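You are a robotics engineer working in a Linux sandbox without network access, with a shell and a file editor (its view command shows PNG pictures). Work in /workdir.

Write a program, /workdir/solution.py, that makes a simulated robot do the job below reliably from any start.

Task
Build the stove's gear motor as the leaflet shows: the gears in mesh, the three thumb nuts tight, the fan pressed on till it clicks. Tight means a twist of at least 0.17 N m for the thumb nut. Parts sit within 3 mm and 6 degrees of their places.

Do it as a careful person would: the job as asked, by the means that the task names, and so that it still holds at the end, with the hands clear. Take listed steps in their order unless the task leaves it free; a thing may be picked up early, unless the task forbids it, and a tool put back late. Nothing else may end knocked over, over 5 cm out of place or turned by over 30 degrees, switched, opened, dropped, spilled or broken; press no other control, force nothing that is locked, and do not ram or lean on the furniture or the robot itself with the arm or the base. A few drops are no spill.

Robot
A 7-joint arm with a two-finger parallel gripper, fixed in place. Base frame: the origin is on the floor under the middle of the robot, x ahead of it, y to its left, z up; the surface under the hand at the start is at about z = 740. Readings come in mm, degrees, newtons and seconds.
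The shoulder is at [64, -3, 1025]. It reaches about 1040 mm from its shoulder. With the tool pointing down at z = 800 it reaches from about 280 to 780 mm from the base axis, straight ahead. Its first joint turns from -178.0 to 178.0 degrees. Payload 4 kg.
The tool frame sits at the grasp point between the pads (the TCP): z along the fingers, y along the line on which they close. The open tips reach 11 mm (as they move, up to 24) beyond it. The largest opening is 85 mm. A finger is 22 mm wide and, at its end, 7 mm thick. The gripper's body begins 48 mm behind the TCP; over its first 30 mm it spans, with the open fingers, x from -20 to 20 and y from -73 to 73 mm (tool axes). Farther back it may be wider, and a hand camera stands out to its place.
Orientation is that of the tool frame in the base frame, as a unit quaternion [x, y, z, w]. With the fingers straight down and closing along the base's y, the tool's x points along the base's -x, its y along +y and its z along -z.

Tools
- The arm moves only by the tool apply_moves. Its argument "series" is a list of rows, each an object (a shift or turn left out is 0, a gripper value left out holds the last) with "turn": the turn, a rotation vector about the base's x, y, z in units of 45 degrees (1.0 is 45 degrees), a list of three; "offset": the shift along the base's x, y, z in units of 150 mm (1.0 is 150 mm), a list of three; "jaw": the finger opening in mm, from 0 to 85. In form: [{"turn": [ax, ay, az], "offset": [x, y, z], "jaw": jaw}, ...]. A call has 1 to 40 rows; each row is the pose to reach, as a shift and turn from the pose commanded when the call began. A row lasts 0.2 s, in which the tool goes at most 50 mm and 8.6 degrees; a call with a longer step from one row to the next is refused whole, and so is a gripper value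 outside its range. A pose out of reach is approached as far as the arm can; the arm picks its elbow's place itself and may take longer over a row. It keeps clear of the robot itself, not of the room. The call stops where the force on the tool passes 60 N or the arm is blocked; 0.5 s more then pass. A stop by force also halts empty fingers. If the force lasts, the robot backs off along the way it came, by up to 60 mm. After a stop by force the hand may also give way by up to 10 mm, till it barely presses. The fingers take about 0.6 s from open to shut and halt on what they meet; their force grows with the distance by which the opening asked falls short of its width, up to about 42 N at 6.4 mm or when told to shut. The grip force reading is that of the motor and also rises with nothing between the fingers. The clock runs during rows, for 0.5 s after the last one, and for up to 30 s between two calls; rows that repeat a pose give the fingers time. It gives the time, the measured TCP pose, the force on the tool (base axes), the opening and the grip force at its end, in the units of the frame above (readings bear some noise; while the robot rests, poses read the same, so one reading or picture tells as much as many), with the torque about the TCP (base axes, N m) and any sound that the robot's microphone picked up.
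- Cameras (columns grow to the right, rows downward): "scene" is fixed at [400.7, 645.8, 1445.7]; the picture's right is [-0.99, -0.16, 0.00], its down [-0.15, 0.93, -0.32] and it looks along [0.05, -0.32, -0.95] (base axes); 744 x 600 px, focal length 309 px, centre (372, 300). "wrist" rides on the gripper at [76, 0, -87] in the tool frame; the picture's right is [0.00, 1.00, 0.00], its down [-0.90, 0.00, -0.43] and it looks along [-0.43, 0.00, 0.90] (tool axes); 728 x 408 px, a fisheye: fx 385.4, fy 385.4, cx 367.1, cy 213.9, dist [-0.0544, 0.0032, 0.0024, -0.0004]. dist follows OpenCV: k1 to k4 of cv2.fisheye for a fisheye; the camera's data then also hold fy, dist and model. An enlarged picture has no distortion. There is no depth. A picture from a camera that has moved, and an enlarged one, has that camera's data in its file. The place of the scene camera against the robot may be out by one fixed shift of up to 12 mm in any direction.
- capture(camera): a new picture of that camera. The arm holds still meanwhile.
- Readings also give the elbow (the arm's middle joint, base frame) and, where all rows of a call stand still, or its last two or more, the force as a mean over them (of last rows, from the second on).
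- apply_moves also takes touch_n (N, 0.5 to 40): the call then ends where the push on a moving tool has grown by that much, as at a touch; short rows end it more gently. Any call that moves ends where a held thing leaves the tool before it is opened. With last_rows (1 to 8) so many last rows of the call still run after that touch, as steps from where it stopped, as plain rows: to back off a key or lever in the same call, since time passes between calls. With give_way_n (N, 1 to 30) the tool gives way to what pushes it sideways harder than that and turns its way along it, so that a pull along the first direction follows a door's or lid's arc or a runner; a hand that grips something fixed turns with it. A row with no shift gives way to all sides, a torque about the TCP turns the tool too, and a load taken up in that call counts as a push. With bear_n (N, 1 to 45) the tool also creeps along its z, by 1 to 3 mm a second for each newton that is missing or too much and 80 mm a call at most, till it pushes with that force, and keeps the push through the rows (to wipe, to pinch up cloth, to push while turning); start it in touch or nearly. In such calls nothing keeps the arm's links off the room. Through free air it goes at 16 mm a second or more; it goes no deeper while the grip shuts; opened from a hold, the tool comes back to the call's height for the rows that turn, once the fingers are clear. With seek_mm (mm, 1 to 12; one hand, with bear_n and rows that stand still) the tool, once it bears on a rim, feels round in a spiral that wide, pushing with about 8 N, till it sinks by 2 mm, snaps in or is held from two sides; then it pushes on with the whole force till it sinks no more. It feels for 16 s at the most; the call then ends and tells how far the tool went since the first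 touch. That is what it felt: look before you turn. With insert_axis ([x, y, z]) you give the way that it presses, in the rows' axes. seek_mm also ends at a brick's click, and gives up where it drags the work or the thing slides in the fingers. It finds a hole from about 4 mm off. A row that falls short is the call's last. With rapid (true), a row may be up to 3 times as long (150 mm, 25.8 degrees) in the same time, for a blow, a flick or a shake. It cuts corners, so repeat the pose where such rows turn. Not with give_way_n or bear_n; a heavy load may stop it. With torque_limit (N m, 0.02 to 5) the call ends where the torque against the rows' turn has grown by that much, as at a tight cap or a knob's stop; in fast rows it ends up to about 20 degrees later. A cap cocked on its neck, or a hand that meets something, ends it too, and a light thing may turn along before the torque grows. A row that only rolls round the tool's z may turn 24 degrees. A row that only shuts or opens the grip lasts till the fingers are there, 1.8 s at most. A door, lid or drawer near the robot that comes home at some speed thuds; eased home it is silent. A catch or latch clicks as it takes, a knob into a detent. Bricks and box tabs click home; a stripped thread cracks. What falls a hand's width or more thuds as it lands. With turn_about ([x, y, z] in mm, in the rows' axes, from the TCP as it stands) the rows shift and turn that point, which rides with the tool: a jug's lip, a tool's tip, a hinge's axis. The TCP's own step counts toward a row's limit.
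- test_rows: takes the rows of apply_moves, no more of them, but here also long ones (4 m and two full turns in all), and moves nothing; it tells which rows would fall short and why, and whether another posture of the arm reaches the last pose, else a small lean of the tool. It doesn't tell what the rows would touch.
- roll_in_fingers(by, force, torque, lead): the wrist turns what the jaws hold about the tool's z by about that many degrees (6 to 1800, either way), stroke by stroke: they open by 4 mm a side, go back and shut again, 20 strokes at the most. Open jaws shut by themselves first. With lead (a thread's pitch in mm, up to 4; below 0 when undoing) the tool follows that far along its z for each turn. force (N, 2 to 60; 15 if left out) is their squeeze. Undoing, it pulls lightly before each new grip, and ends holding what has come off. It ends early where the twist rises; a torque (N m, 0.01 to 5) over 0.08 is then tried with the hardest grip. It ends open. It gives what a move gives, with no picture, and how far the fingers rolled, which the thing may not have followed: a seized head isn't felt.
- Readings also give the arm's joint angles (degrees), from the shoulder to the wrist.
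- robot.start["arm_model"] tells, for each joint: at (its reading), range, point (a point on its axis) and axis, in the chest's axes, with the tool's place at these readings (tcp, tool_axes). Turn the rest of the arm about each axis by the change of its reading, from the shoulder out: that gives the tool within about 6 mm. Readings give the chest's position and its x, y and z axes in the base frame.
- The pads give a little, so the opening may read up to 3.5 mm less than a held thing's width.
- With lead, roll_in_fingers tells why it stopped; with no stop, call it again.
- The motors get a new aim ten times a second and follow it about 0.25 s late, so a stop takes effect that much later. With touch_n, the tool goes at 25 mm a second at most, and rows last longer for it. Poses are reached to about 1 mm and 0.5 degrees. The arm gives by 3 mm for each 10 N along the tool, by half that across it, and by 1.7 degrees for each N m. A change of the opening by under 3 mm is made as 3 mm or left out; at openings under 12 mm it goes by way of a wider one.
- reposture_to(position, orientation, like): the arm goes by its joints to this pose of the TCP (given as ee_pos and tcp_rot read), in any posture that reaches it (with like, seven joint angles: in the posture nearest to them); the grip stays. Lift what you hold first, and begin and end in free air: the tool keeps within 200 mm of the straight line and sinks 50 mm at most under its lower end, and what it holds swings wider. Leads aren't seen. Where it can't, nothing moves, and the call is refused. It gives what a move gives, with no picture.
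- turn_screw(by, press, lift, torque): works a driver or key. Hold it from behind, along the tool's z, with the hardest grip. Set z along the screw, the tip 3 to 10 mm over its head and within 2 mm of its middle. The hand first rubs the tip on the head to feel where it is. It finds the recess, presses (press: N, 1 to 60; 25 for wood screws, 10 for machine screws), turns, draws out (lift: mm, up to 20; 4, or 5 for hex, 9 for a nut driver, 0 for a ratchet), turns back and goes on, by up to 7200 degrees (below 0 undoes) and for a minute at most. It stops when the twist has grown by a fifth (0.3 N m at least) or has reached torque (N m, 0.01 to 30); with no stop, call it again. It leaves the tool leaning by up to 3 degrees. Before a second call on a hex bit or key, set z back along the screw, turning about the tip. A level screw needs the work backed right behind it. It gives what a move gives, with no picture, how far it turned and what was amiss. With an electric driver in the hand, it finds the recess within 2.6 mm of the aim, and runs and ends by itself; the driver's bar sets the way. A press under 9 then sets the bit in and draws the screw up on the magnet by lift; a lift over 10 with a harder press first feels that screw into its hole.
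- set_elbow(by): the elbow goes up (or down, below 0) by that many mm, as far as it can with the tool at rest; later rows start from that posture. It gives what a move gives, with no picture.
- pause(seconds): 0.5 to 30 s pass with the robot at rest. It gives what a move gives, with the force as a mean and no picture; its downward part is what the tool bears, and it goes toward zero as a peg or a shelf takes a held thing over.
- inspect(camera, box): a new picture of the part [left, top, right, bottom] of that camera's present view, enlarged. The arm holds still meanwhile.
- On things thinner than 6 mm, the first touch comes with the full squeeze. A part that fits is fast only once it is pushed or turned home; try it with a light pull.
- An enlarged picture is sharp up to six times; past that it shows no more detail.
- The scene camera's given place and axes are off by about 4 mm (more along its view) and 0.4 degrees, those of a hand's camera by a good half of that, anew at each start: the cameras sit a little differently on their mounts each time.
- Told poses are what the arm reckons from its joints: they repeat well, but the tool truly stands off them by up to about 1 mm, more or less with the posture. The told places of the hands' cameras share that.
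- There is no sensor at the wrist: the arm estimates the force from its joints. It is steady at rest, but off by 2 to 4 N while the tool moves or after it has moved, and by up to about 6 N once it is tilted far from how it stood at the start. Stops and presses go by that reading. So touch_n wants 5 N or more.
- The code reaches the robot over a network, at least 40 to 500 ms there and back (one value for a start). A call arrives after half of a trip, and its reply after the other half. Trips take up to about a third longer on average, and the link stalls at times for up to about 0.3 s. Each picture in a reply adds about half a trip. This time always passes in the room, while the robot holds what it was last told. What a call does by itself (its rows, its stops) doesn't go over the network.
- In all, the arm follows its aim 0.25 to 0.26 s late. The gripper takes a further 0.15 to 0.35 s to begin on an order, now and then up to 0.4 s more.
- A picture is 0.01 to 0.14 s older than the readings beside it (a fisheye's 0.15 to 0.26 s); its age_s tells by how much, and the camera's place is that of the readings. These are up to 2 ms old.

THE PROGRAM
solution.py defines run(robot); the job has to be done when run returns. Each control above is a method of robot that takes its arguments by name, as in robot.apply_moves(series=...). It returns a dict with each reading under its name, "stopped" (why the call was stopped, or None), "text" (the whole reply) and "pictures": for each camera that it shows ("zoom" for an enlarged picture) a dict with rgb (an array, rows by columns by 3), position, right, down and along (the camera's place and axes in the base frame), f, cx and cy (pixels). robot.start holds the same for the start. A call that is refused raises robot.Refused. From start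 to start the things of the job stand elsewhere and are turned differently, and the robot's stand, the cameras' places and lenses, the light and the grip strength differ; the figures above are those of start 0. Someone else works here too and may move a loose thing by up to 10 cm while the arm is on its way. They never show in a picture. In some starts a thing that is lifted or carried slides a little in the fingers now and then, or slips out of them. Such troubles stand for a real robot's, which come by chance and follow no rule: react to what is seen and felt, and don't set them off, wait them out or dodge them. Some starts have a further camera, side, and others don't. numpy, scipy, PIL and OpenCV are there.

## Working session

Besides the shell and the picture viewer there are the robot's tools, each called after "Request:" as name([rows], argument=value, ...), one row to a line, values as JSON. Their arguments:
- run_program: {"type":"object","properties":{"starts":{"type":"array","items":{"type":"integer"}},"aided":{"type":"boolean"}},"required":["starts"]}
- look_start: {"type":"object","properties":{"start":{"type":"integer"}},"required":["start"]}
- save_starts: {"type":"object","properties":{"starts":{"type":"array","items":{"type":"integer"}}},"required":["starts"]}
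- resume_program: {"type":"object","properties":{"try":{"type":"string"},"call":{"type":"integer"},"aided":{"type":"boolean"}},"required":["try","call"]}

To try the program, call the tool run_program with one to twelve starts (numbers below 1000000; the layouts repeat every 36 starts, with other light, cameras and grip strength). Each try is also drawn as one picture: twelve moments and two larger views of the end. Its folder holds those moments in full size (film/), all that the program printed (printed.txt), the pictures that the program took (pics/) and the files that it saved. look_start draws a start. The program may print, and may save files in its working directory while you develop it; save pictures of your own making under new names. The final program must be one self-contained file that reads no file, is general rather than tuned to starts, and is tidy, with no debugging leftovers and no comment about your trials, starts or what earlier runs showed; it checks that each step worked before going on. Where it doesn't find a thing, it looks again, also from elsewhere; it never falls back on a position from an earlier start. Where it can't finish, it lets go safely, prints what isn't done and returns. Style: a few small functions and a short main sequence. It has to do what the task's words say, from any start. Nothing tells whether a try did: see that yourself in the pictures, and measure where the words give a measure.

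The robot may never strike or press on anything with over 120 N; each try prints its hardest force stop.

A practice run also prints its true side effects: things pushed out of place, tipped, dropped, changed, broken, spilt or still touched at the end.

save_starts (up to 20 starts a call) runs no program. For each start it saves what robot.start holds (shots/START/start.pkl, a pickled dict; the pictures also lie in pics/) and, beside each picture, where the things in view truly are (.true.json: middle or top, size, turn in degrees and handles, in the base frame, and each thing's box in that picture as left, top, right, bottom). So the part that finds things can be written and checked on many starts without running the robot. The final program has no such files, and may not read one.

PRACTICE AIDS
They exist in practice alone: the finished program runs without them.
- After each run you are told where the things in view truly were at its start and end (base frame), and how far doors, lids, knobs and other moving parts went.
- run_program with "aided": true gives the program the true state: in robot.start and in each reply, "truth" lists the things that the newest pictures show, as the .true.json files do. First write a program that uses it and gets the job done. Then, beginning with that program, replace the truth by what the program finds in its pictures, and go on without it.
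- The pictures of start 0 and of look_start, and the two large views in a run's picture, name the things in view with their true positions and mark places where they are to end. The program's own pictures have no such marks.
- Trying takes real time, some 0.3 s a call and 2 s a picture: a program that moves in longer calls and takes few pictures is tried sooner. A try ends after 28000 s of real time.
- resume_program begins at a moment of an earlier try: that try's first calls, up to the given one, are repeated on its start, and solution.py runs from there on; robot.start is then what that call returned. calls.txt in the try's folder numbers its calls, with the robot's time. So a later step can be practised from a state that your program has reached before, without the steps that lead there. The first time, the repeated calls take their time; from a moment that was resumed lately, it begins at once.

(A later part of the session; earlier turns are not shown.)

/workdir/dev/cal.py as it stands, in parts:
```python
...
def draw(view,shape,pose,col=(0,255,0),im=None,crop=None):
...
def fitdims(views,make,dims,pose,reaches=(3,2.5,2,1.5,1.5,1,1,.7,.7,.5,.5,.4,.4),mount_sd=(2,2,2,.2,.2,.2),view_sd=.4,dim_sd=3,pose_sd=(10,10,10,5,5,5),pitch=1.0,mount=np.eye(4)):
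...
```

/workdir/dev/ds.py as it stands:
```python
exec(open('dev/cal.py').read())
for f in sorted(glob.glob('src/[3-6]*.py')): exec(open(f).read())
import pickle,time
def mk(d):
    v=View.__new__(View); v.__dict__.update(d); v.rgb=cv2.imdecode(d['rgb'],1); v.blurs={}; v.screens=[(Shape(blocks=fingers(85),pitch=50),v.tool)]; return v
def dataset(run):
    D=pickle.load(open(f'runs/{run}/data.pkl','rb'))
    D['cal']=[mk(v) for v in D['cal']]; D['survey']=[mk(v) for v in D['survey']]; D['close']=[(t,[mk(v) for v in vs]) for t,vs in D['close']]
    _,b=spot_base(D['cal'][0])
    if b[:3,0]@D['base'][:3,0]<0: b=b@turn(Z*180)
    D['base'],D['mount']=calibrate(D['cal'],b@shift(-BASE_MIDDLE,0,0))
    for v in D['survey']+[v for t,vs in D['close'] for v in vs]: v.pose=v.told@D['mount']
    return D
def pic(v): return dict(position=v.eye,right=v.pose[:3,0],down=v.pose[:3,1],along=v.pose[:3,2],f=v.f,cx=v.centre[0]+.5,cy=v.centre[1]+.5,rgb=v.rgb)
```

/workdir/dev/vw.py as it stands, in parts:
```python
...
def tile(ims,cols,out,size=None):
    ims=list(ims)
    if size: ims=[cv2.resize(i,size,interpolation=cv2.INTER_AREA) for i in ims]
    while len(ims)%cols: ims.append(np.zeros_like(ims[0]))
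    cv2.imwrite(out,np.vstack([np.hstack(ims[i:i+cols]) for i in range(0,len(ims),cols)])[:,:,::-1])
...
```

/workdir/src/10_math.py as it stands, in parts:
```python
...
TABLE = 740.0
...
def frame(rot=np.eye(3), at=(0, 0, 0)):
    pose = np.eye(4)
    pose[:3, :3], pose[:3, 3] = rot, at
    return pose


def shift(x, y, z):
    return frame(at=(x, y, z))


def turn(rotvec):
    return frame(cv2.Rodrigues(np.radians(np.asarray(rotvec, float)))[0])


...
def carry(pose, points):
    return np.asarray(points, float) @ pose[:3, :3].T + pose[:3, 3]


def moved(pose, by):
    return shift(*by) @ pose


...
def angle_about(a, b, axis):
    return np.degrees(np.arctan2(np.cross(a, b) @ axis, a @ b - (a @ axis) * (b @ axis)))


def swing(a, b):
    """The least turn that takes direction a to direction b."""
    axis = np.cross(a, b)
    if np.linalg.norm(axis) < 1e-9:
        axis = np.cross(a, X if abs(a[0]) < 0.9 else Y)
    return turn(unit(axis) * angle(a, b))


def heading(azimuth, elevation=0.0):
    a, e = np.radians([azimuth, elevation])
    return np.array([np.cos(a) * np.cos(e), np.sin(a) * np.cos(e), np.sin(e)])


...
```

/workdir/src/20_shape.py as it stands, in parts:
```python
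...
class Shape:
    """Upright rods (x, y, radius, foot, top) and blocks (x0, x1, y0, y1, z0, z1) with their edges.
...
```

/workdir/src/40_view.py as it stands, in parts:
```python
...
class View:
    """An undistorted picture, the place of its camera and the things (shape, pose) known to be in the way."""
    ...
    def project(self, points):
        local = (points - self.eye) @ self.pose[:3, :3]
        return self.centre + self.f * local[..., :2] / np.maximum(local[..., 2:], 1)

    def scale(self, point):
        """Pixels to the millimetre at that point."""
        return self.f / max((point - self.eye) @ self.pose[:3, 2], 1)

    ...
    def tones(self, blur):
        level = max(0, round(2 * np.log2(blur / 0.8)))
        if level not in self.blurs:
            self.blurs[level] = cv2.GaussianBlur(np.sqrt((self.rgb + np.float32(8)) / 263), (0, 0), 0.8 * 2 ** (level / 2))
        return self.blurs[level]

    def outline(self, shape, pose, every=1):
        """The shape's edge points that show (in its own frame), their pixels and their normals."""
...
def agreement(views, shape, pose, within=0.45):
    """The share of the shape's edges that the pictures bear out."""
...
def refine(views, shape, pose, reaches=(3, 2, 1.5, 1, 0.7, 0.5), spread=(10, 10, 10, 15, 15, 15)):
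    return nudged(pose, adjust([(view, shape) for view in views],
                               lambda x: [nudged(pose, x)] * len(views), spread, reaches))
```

View /workdir/view/a.png

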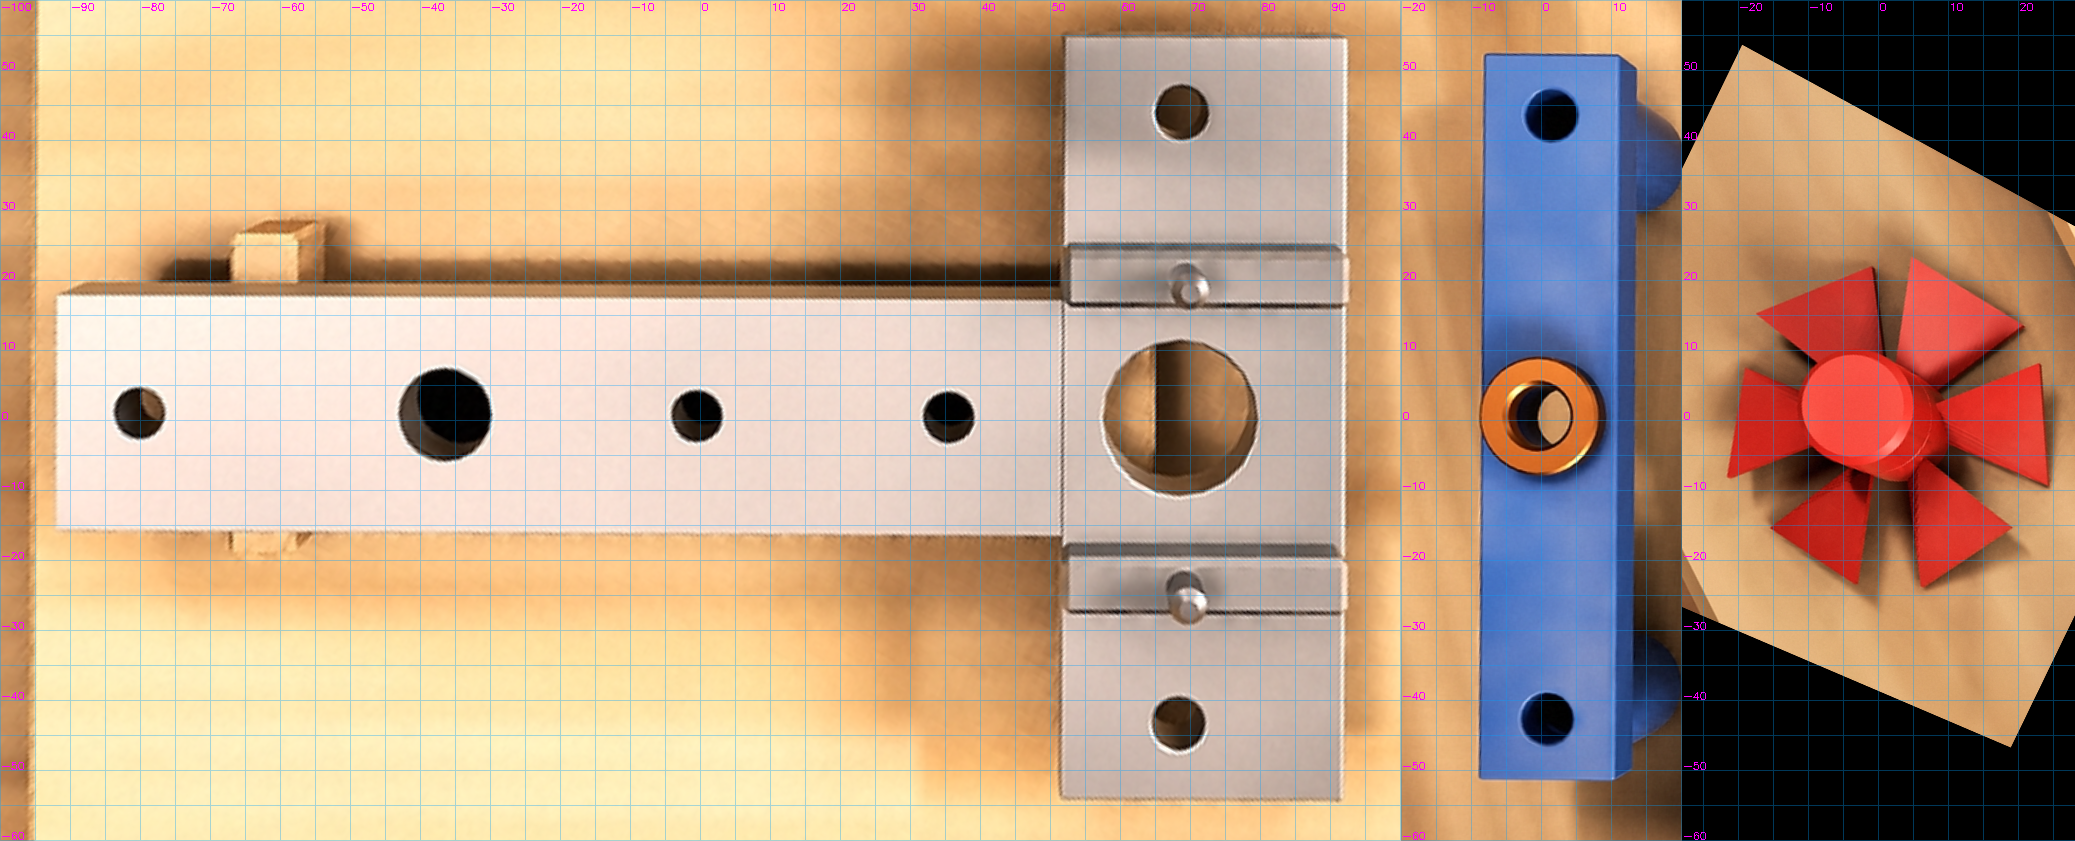

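```bash
cd /workdir; cat >> src/40_view.py <<'E'

def facing(view, point, mm, half):
    """The view as a camera would have it that looks straight at the point, with mm to the pixel, 2 * half across."""
    rot = (swing(view.pose[:3, 2], point - view.eye) @ view.pose)[:3, :3]
    f = np.linalg.norm(point - view.eye) / mm
    source = np.array([[view.f, 0, view.centre[0]], [0, view.f, view.centre[1]], [0, 0, 1]])
    warp = source @ view.pose[:3, :3].T @ rot @ np.linalg.inv([[f, 0, half], [0, f, half], [0, 0, 1]])
    smooth = cv2.GaussianBlur(view.rgb, (0, 0), max(0.3, 0.4 * mm * view.scale(point)))
    rgb = cv2.warpPerspective(smooth, warp, (2 * half, 2 * half), flags=cv2.INTER_LINEAR | cv2.WARP_INVERSE_MAP,
                              borderMode=cv2.BORDER_REPLICATE)
    return View(dict(right=rot[:, 0], down=rot[:, 1], along=rot[:, 2], position=view.eye, f=f,
                     cx=half + 0.5, cy=half + 0.5, rgb=rgb))


def edge_layers(view):
    """How clear an edge there is in each of eight directions, at half the picture's size."""
    dx, dy = (cv2.Sobel(view.tones(0.8), -1, *order) / 4 for order in ((1, 0), (0, 1)))
    cross, odd = 2 * (dx * dy).sum(2), (dx * dx - dy * dy).sum(2)
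    power, direction = np.hypot(cross, odd), np.arctan2(cross, odd)
    clear = power / (power + 0.06 ** 2)
    layers = np.array([cv2.GaussianBlur(cv2.dilate(clear * np.cos(direction - k * np.pi / 4).clip(0) ** 2, np.ones((3, 3))),
                                        (0, 0), 1.3)[::2, ::2] for k in range(8)], np.float32)
    return layers - 0.6 * layers.mean(0)


def search(views, kind, around, radius, attitudes, keep=6):
    """The likeliest rough poses of a thing of that kind, in one of the attitudes, at rest within radius of the point."""
    cell = kind.size / 36
    slide, margin = int((radius + 25) / cell), int(0.62 * kind.size / cell) + 2
    across = np.arange(-radius, radius + 0.1, cell)
    heights = np.arange(TABLE, TABLE + 30 + kind.size / 2, 1.5 * cell)
    spots = np.stack(np.meshgrid(heights, around[0] + across, around[1] + across, indexing="ij")[::-1], -1)[..., [1, 0, 2]]
    patches = []
    for view in views:
        patch = facing(view, around, cell / 2, 2 * (slide + margin))
        layers = np.concatenate([edge_layers(patch), kind.tint(patch.rgb)[None, ::2, ::2]])
        cells = np.rint((patch.project(spots) - patch.centre) / 2 + slide).astype(int).clip(0, 2 * slide - 1)
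        patches.append((patch, sliding_window_view(layers, (2 * slide, 2 * slide), (1, 2)), cells[..., 1] * 2 * slide + cells[..., 0]))
    found = []
    for attitude in attitudes:
        pose = shift(*around) @ attitude @ shift(*-kind.middle)
        feet = heights - around[2] + carry(pose, kind.hull)[:, 2].min() - TABLE
        levels = np.flatnonzero((feet > kind.rests[0] - cell) & (feet < kind.rests[1] + cell))
        total = np.zeros((len(levels), len(across), len(across)), np.float32)
        for patch, windows, cells in patches:
            _, uv, normals = patch.outline(kind.sketch, pose)
            bins = np.rint(np.arctan2(normals[:, 1], normals[:, 0]) * 8 / np.pi).astype(int) % 8
            u, v = (np.rint(uv / 2).astype(int) - slide).clip(0, 2 * margin).T
            score = windows[bins, v, u].sum(0) / (len(uv) + 5)
            u, v = (np.rint(patch.project(carry(pose, kind.flesh)) / 2).astype(int) - slide).clip(0, 2 * margin).T
            total += (score + 0.4 * windows[8, v, u].mean(0)).ravel()[cells[levels]]
        if total.size:
            level, i, j = np.unravel_index(total.argmax(), total.shape)
            found.append((total.max(), moved(pose, spots[levels[level], i, j] - around)))
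    best = []
    for _, pose in sorted(found, key=lambda f: -f[0]):
        if len(best) < keep and all(kind.apart(pose, other) > 3.5 * cell for other in best):
            best.append(pose)
    return best

E
cat > dev/kinds0.py <<'E'
def attitudes(spin,tilts=(0,180),step=12):
    out=[]
    for tilt in np.arange(tilts[0],tilts[1]+.1,step):
        for az in np.linspace(0,360,max(1,round(360*np.sin(np.radians(tilt))/step)),endpoint=False):
            out+=[turn(heading(az)*tilt)@turn(Z*yaw) for yaw in np.arange(0,max(spin,1),step)]
    return out
class Kind:
    def __init__(s,spec,spin=0):
        s.shape=Shape(**spec); p=s.shape.points; s.hull=p; s.middle=(p.min(0)+p.max(0))/2
        if not spin: s.middle[:2]=0
        s.hull=np.vstack([p,[0,0,0]]); s.size=2*np.linalg.norm(p-s.middle,axis=1).max(); s.sketch=Shape(**spec,pitch=s.size/14); s.spin=spin; s.rests=(0,26); s.flesh=p[:1]
    def tint(s,rgb): return np.zeros(rgb.shape[:2],np.float32)
    def apart(s,a,b):
        d=np.linalg.norm(carry(a,s.middle)-carry(b,s.middle))+np.linalg.norm(a[:3,2]-b[:3,2])*s.size/2
        if s.spin: d+=np.radians(abs((angle_about(a[:3,0],b[:3,0],a[:3,2])+s.spin/2)%s.spin-s.spin/2))*s.size/2
        return d
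def fanpaths(d):
    return [carry(turn(Z*60*k),[(d.r0,d.y0,d.z0),(d.xa,d.ya,d.za),(d.xb,d.yb,d.zb),(d.r0,d.y1,d.z1)]) for k in range(6)]
M={
'flanged bush':(lambda d:dict(rods=[(0,0,d.r0,0,d.z1),(0,0,d.r1,d.z1,d.h)],rings=[(0,0,d.rb,d.h2)]),dict(r0=9,r1=12,z1=7,h=14.7,h2=15,rb=7.3),0),
'output gear':(lambda d:dict(rods=[(0,0,d.rs,d.z1,d.h)],cores=[(0,0,25,13,d.z1)],rings=[(0,0,d.rr,d.z1),(0,0,d.re,d.z1),(0,0,d.rt,d.ht)]),dict(rs=6,z1=21,h=79,rr=25,re=19.5,rt=3.8,ht=81),0),
'brass gear':(lambda d:dict(rods=[(0,0,d.rs,d.z1,d.h)],cores=[(0,0,25,9,d.z1)],rings=[(0,0,d.rr,d.z1),(0,0,d.re,d.z1),(0,0,d.rb,d.h)]),dict(rs=7,z1=17,h=36,rr=25,re=19.5,rb=3.8),0),
'nylon gear':(lambda d:dict(rods=[(0,0,d.rs,d.z1,d.h)],cores=[(0,0,23,9,d.z1)],rings=[(0,0,d.rr,d.z1),(0,0,d.re,d.z1),(0,0,d.rb,d.h)]),dict(rs=7,z1=17,h=27,rr=23.5,re=18,rb=3.5),0),
'spacer sleeve':(lambda d:dict(rods=[(0,0,d.r,0,d.h)],rings=[(0,0,d.rb,d.h2),]),dict(r=8,h=50.6,h2=50,rb=3.7),0),
'thumb nut':(lambda d:dict(rods=[(0,0,d.r0,0,d.z1),(0,0,d.r1,d.z1,d.h)],rings=[(0,0,d.rb,d.h2)]),dict(r0=8,r1=12.5,z1=5,h=14.3,h2=14.3,rb=3.3),0),
'motor rotor':(lambda d:dict(rods=[(0,0,d.rt,d.z5,d.h),(0,0,d.rs,d.z4,d.z5),(0,0,d.r,d.z3,d.z4),(0,0,d.r,d.z1,d.z2),(0,0,d.rb,d.z0,d.z1)],cores=[(0,0,11,28,34),(0,0,5,0,20)]),dict(rt=3,h=79,z5=69,rs=4,z4=51,z3=33.5,r=13,z2=28,z1=24.5,z0=19,rb=10.5),0),
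'top plate':(lambda d:dict(blocks=[(d.x0,d.x1,-d.w,d.w,0,d.t),(d.x1,d.x2,-d.W,d.W,0,d.t),(d.x1,d.x2,d.a,d.b,d.t,d.t2),(d.x1,d.x2,-d.b,-d.a,d.t,d.t2)],rods=[(105,s*22,d.rp,d.t2,d.hp) for s in(1,-1)],
   rings=[(x,y,d.rh,d.t) for x,y in((-44,0),(36,0),(72,0),(105,44),(105,-44))]+[(0,0,d.ro,d.t),(105,0,d.rr,d.t)]),dict(x0=-56,x1=88,x2=129,w=17,W=55,t=8,t2=14,a=18,b=26,rp=2.5,hp=21,rh=3.7,ro=6.7,rr=11),360),
'motor coil':(lambda d:dict(blocks=[(d.x0,d.x1,-d.w,d.w,0,d.t),(d.x1,d.x2,d.a,d.w,0,d.t),(d.x1,d.x2,-d.w,-d.a,0,d.t),(d.f0,d.f1,d.b,d.a,d.g0,d.g1),(d.f0,d.f1,-d.a,-d.b,d.g0,d.g1)],cores=[(35,-6,10,-2,22),(35,6,10,-2,22)],
   rings=[(0,0,d.rr,d.t),(0,22,d.rh,d.t),(0,-22,d.rh,d.t)]),dict(x0=-20,x1=20,x2=41,w=29,t=20,a=16,b=14.5,f0=22,f1=48,g0=-5,g1=25,rr=14.2,rh=3.2),360),
'bearing bridge':(lambda d:dict(blocks=[(-d.w,d.w,-d.l,d.l,d.z0,d.z1)],rods=[(0,44,d.rl,0,d.z0),(0,-44,d.rl,0,d.z0),(0,0,d.rb,d.z1,d.z2)],rings=[(0,44,d.rh,d.z1),(0,-44,d.rh,d.z1),(0,0,d.ri,d.z2)]),dict(w=10,l=53,z0=28,z1=36,z2=39,rl=8,rb=8.5,rh=3.8,ri=4.7),180),
'cooling fan':(lambda d:dict(rods=[(0,0,d.r,d.zh,d.h)],cores=[(0,0,8,0,10)],paths=fanpaths(d)),dict(r=8,zh=11,h=19.5,r0=8,y0=-.5,y1=.5,z0=6,z1=6,xa=22,ya=-8.5,za=6,xb=22,yb=8.5,zb=6),60)}
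def spec(n): return M[n][0](type('D',(),M[n][1]))
E
cat > dev/c5.py <<'E'
exec(open('dev/ds.py').read()); exec(open('dev/kinds0.py').read())
D=dataset('010_start24'); out=[]; seen=set()
for t,vs in D['close']:
    n=t['name']
    if n in seen or len(vs)<3: continue
    seen.add(n); k=Kind(spec(n),M[n][2]); t0=time.time()
    c=search(vs,k,np.array(t['centre']),10,attitudes(k.spin,(0,12 if t['tilt']>2 else 0)))
    c=[refine(vs,k.shape,p,(4,3,2,1.5,1,.7),(10,10,10,15,15,15 if k.spin else .01)) for p in c]; P=max(c,key=lambda p:agreement(vs,k.shape,p))
    print(n,t['centre'],t['tilt'],t['foot_top_z'],len(vs),round(time.time()-t0,1))
    if t['tilt']==0: P=swing(P[:3,2],Z)@frame(P[:3,:3])+frame(np.zeros((3,3)),[*P[:2,3],t['foot_top_z'][0]]); P[3,3]=1
    sd=(5,5,.1,.1,.1) if t['tilt']==0 else (5,5,.5,3,3)
    sh,P,m=fitdims(vs,M[n][0],M[n][1],P,reaches=(2.5,2,2,1.5,1.5,1,1,.7,.7,.5,.5,.4),pose_sd=(*sd,3 if k.spin else .01),dim_sd=2,mount=D['mount'],mount_sd=(.2,.2,.2,.02,.02,.02),view_sd=.3,pitch=.8)
    out.append(draw(vs[1],sh,P,crop=480))
tile(out,4,'view/a.png')
E
time python3 dev/c5.py
```

```text
cooling fan [578.0, -69.0, 750.0] 0 [740.0, 760.0] 3 0.4
r=7.97(0.05), zh=10.78(0.40), h=18.71(0.38), r0=6.50(1.72), y0=-1.74(0.79), y1=2.08(0.78), z0=2.97(0.56), z1=7.18(0.41), xa=22.40(0.33), ya=-8.28(0.87), za=1.15(0.41), xb=22.25(0.35), yb=8.67(0.86), zb=7.18(0.39)
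 pose [578.2 -68.9 740. ] tilt 0.02 yaw 16.9 mount [ 0.09  0.08  0.   -0.    0.   -0.  ] agree [0.79, 0.85, 0.79]
thumb nut [776.0, -73.0, 747.0] 0 [740.0, 755.0] 3 0.2
r0=7.98(0.30), r1=12.48(0.06), z1=5.00(0.29), h=14.16(0.27), h2=14.30(2.00), rb=3.30(2.00)
 pose [776.2 -73.3 740. ] tilt 0.0 yaw 0.0 mount [ 0.03  0.02 -0.   -0.    0.   -0.  ] agree [0.84, 0.74, 0.82]
motor coil [489.0, 105.0, 769.0] 6 [751.0, 786.0] 3 0.9
x0=-18.74(0.09), x1=20.28(0.10), x2=40.66(0.12), w=28.86(0.05), t=17.59(0.13), a=17.00(0.04), b=15.39(0.05), f0=22.50(0.15), f1=48.13(0.13), g0=-4.81(0.40), g1=23.54(0.17), rr=14.04(0.06), rh=3.22(0.14)
 pose [484.8 119.5 757.9] tilt 6.33 yaw -68.5 mount [ 0.04 -0.33 -0.01  0.01  0.    0.  ] agree [0.79, 0.87, 0.87]
top plate [686.0, 172.0, 775.0] 0 [764.0, 786.0] 3 0.8
x0=-55.64(0.12), x1=88.56(0.06), x2=128.67(0.07), w=16.83(0.03), W=54.33(0.06), t=7.85(0.07), t2=14.06(0.11), a=17.31(0.05), b=25.36(0.05), rp=2.17(0.09), hp=20.34(0.27), rh=3.57(0.05), ro=6.55(0.07), rr=10.97(0.06)
 pose [660.7 198.5 764. ] tilt 0.05 yaw -45.3 mount [-0.01  0.07 -0.02 -0.01 -0.   -0.  ] agree [0.82, 0.82, 0.84]
bearing bridge [389.0, 164.0, 759.0] 0 [740.0, 779.0] 3 0.4
w=9.80(0.03), l=52.51(0.09), z0=26.52(0.21), z1=34.06(0.19), z2=38.27(0.19), rl=8.77(0.07), rb=8.03(0.05), rh=3.90(0.11), ri=5.01(0.07)
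 pose [388.6 164.3 740. ] tilt 0.03 yaw 30.7 mount [ 0.15  0.03 -0.03 -0.    0.01 -0.  ] agree [0.86, 0.82, 0.89]
brass gear [561.0, 371.0, 758.0] 0 [740.0, 776.0] 3 0.2
rs=6.93(0.05), z1=15.32(0.41), h=35.02(0.40), rr=24.79(0.05), re=20.64(0.06), rb=3.82(0.11)
 pose [561.  370.9 740. ] tilt 0.01 yaw 0.0 mount [ 0.06  0.05 -0.   -0.    0.   -0.  ] agree [0.84, 0.8, 0.73]
motor rotor [288.0, 201.0, 780.0] 0 [740.0, 820.0] 3 0.2
rt=2.97(0.06), h=77.67(0.37), z5=69.29(0.37), rs=3.94(0.05), z4=51.06(0.37), z3=34.09(0.39), r=12.88(0.04), z2=30.64(0.41), z1=23.58(0.46), z0=19.94(1.39), rb=9.67(1.22)
 pose [288.3 201.4 740. ] tilt 0.01 yaw 0.0 mount [ 0.11 -0.04 -0.    0.    0.   -0.  ] agree [0.71, 0.78, 0.81]
spacer sleeve [344.0, 250.0, 765.0] 0 [740.0, 791.0] 3 0.2
r=7.93(0.03), h=49.90(0.17), h2=49.60(0.36), rb=3.52(0.24)
 pose [343.4 250.6 740. ] tilt 0.0 yaw 0.0 mount [ 0.14  0.09  0.   -0.    0.01 -0.  ] agree [0.86, 0.85, 0.89]
output gear [172.0, 330.0, 781.0] 0 [740.0, 821.0] 3 0.2
rs=5.97(0.03), z1=19.30(0.43), h=78.14(0.37), rr=24.66(0.06), re=19.12(0.06), rt=4.14(0.07), ht=79.94(0.37)
 pose [172.2 330.1 740. ] tilt 0.03 yaw -0.0 mount [ 0.12 -0.01 -0.    0.    0.01 -0.  ] agree [0.83, 0.79, 0.79]
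flanged bush [266.0, 580.0, 759.0] 0 [752.0, 767.0] 3 0.3
r0=8.82(0.21), r1=11.90(0.04), z1=7.42(0.29), h=13.63(0.27), h2=14.06(0.27), rb=7.11(0.06)
 pose [265.5 580.6 752. ] tilt 0.0 yaw 0.0 mount [ 0.19  0.01 -0.   -0.    0.01 -0.  ] agree [0.7, 0.75, 0.86]
nylon gear [108.0, 397.0, 753.0] 0 [740.0, 767.0] 3 0.2
rs=6.91(0.06), z1=14.25(0.41), h=25.84(0.40), rr=23.43(0.05), re=17.89(0.07), rb=3.19(0.09)
 pose [107.9 397.2 740. ] tilt 0.02 yaw 0.0 mount [ 0.15  0.07 -0.   -0.    0.01 -0.  ] agree [0.68, 0.61, 0.56]
real	0m13.724s
user	0m18.166s
sys	0m1.209s
```

View /workdir/view/a.png

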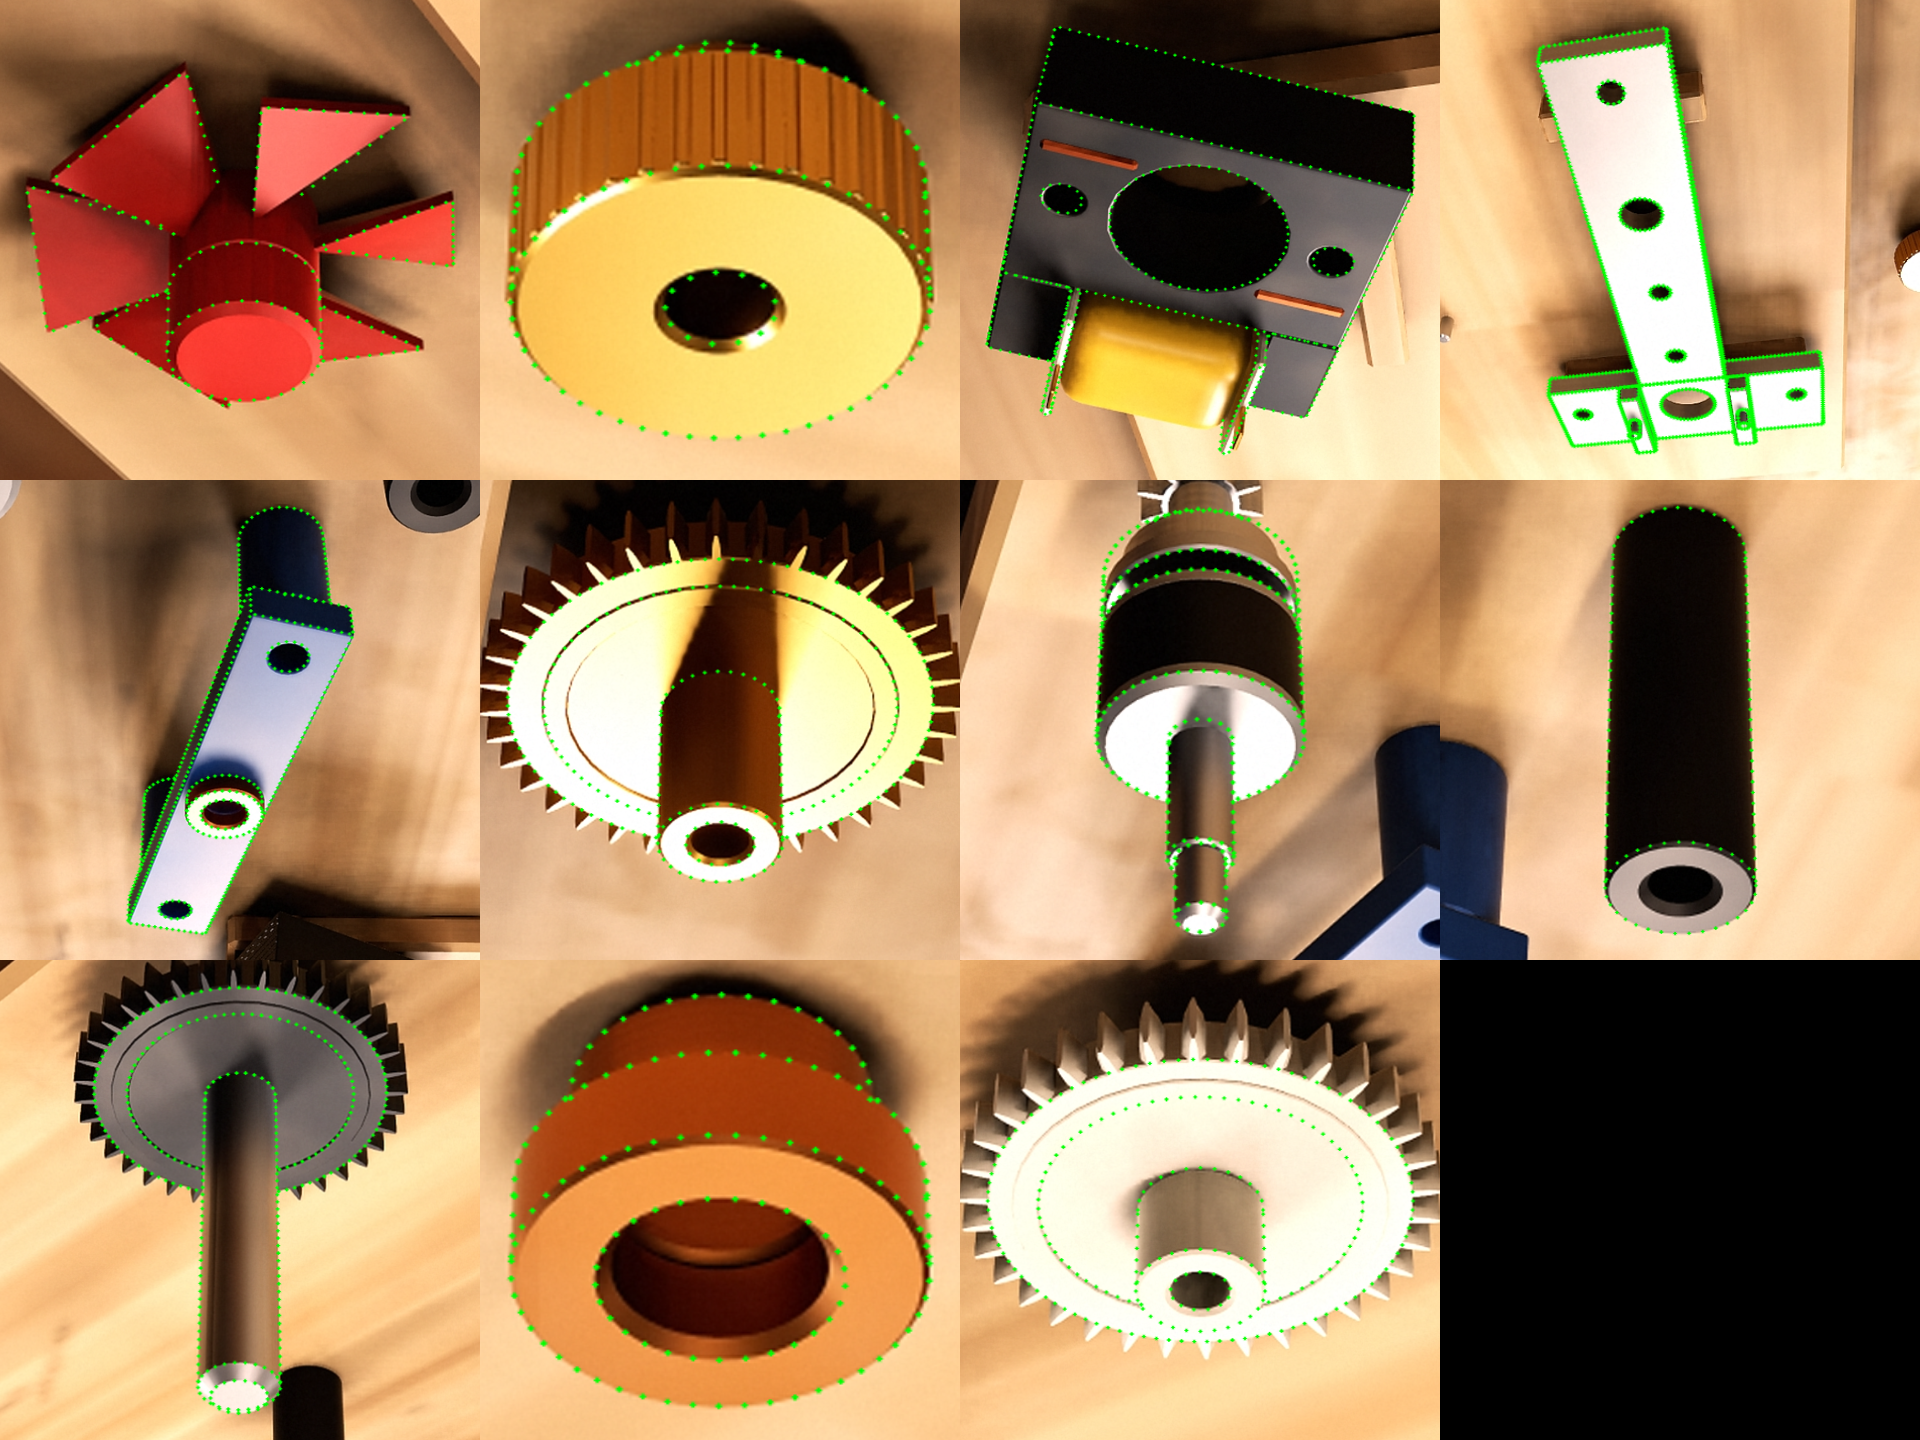

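```bash
cd /workdir; ls; ls src dev runs; wc -l src/* dev/*
```

```text
dev
pics
runs
shots
solution.py
src
start0
view
dev:
c1.py
c2.py
c3.py
c4.py
c5.py
cal.py
d1.py
ds.py
e1.py
e2.py
e3.py
e4.py
e5.py
explib.py
kinds0.py
m1.py
mont.py
t1.py
t2.py
tri.py
vw.py

runs:
002_start1
004_start7
005_start7
006_start25
007_start11
008_start11
009_start24
010_start24

src:
10_math.py
20_shape.py
30_models.py
40_view.py
50_spot.py
60_arm.py
   78 src/10_math.py
   60 src/20_shape.py
   12 src/30_models.py
  174 src/40_view.py
   45 src/50_spot.py
  153 src/60_arm.py
   10 dev/c1.py
   13 dev/c2.py
    7 dev/c3.py
    7 dev/c4.py
   14 dev/c5.py
   63 dev/cal.py
   42 dev/d1.py
   14 dev/ds.py
   13 dev/e1.py
   22 dev/e2.py
   34 dev/e3.py
   22 dev/e4.py
   18 dev/e5.py
   84 dev/explib.py
   33 dev/kinds0.py
   12 dev/m1.py
    7 dev/mont.py
   14 dev/t1.py
   20 dev/t2.py
   19 dev/tri.py
   28 dev/vw.py
 1018 total
```

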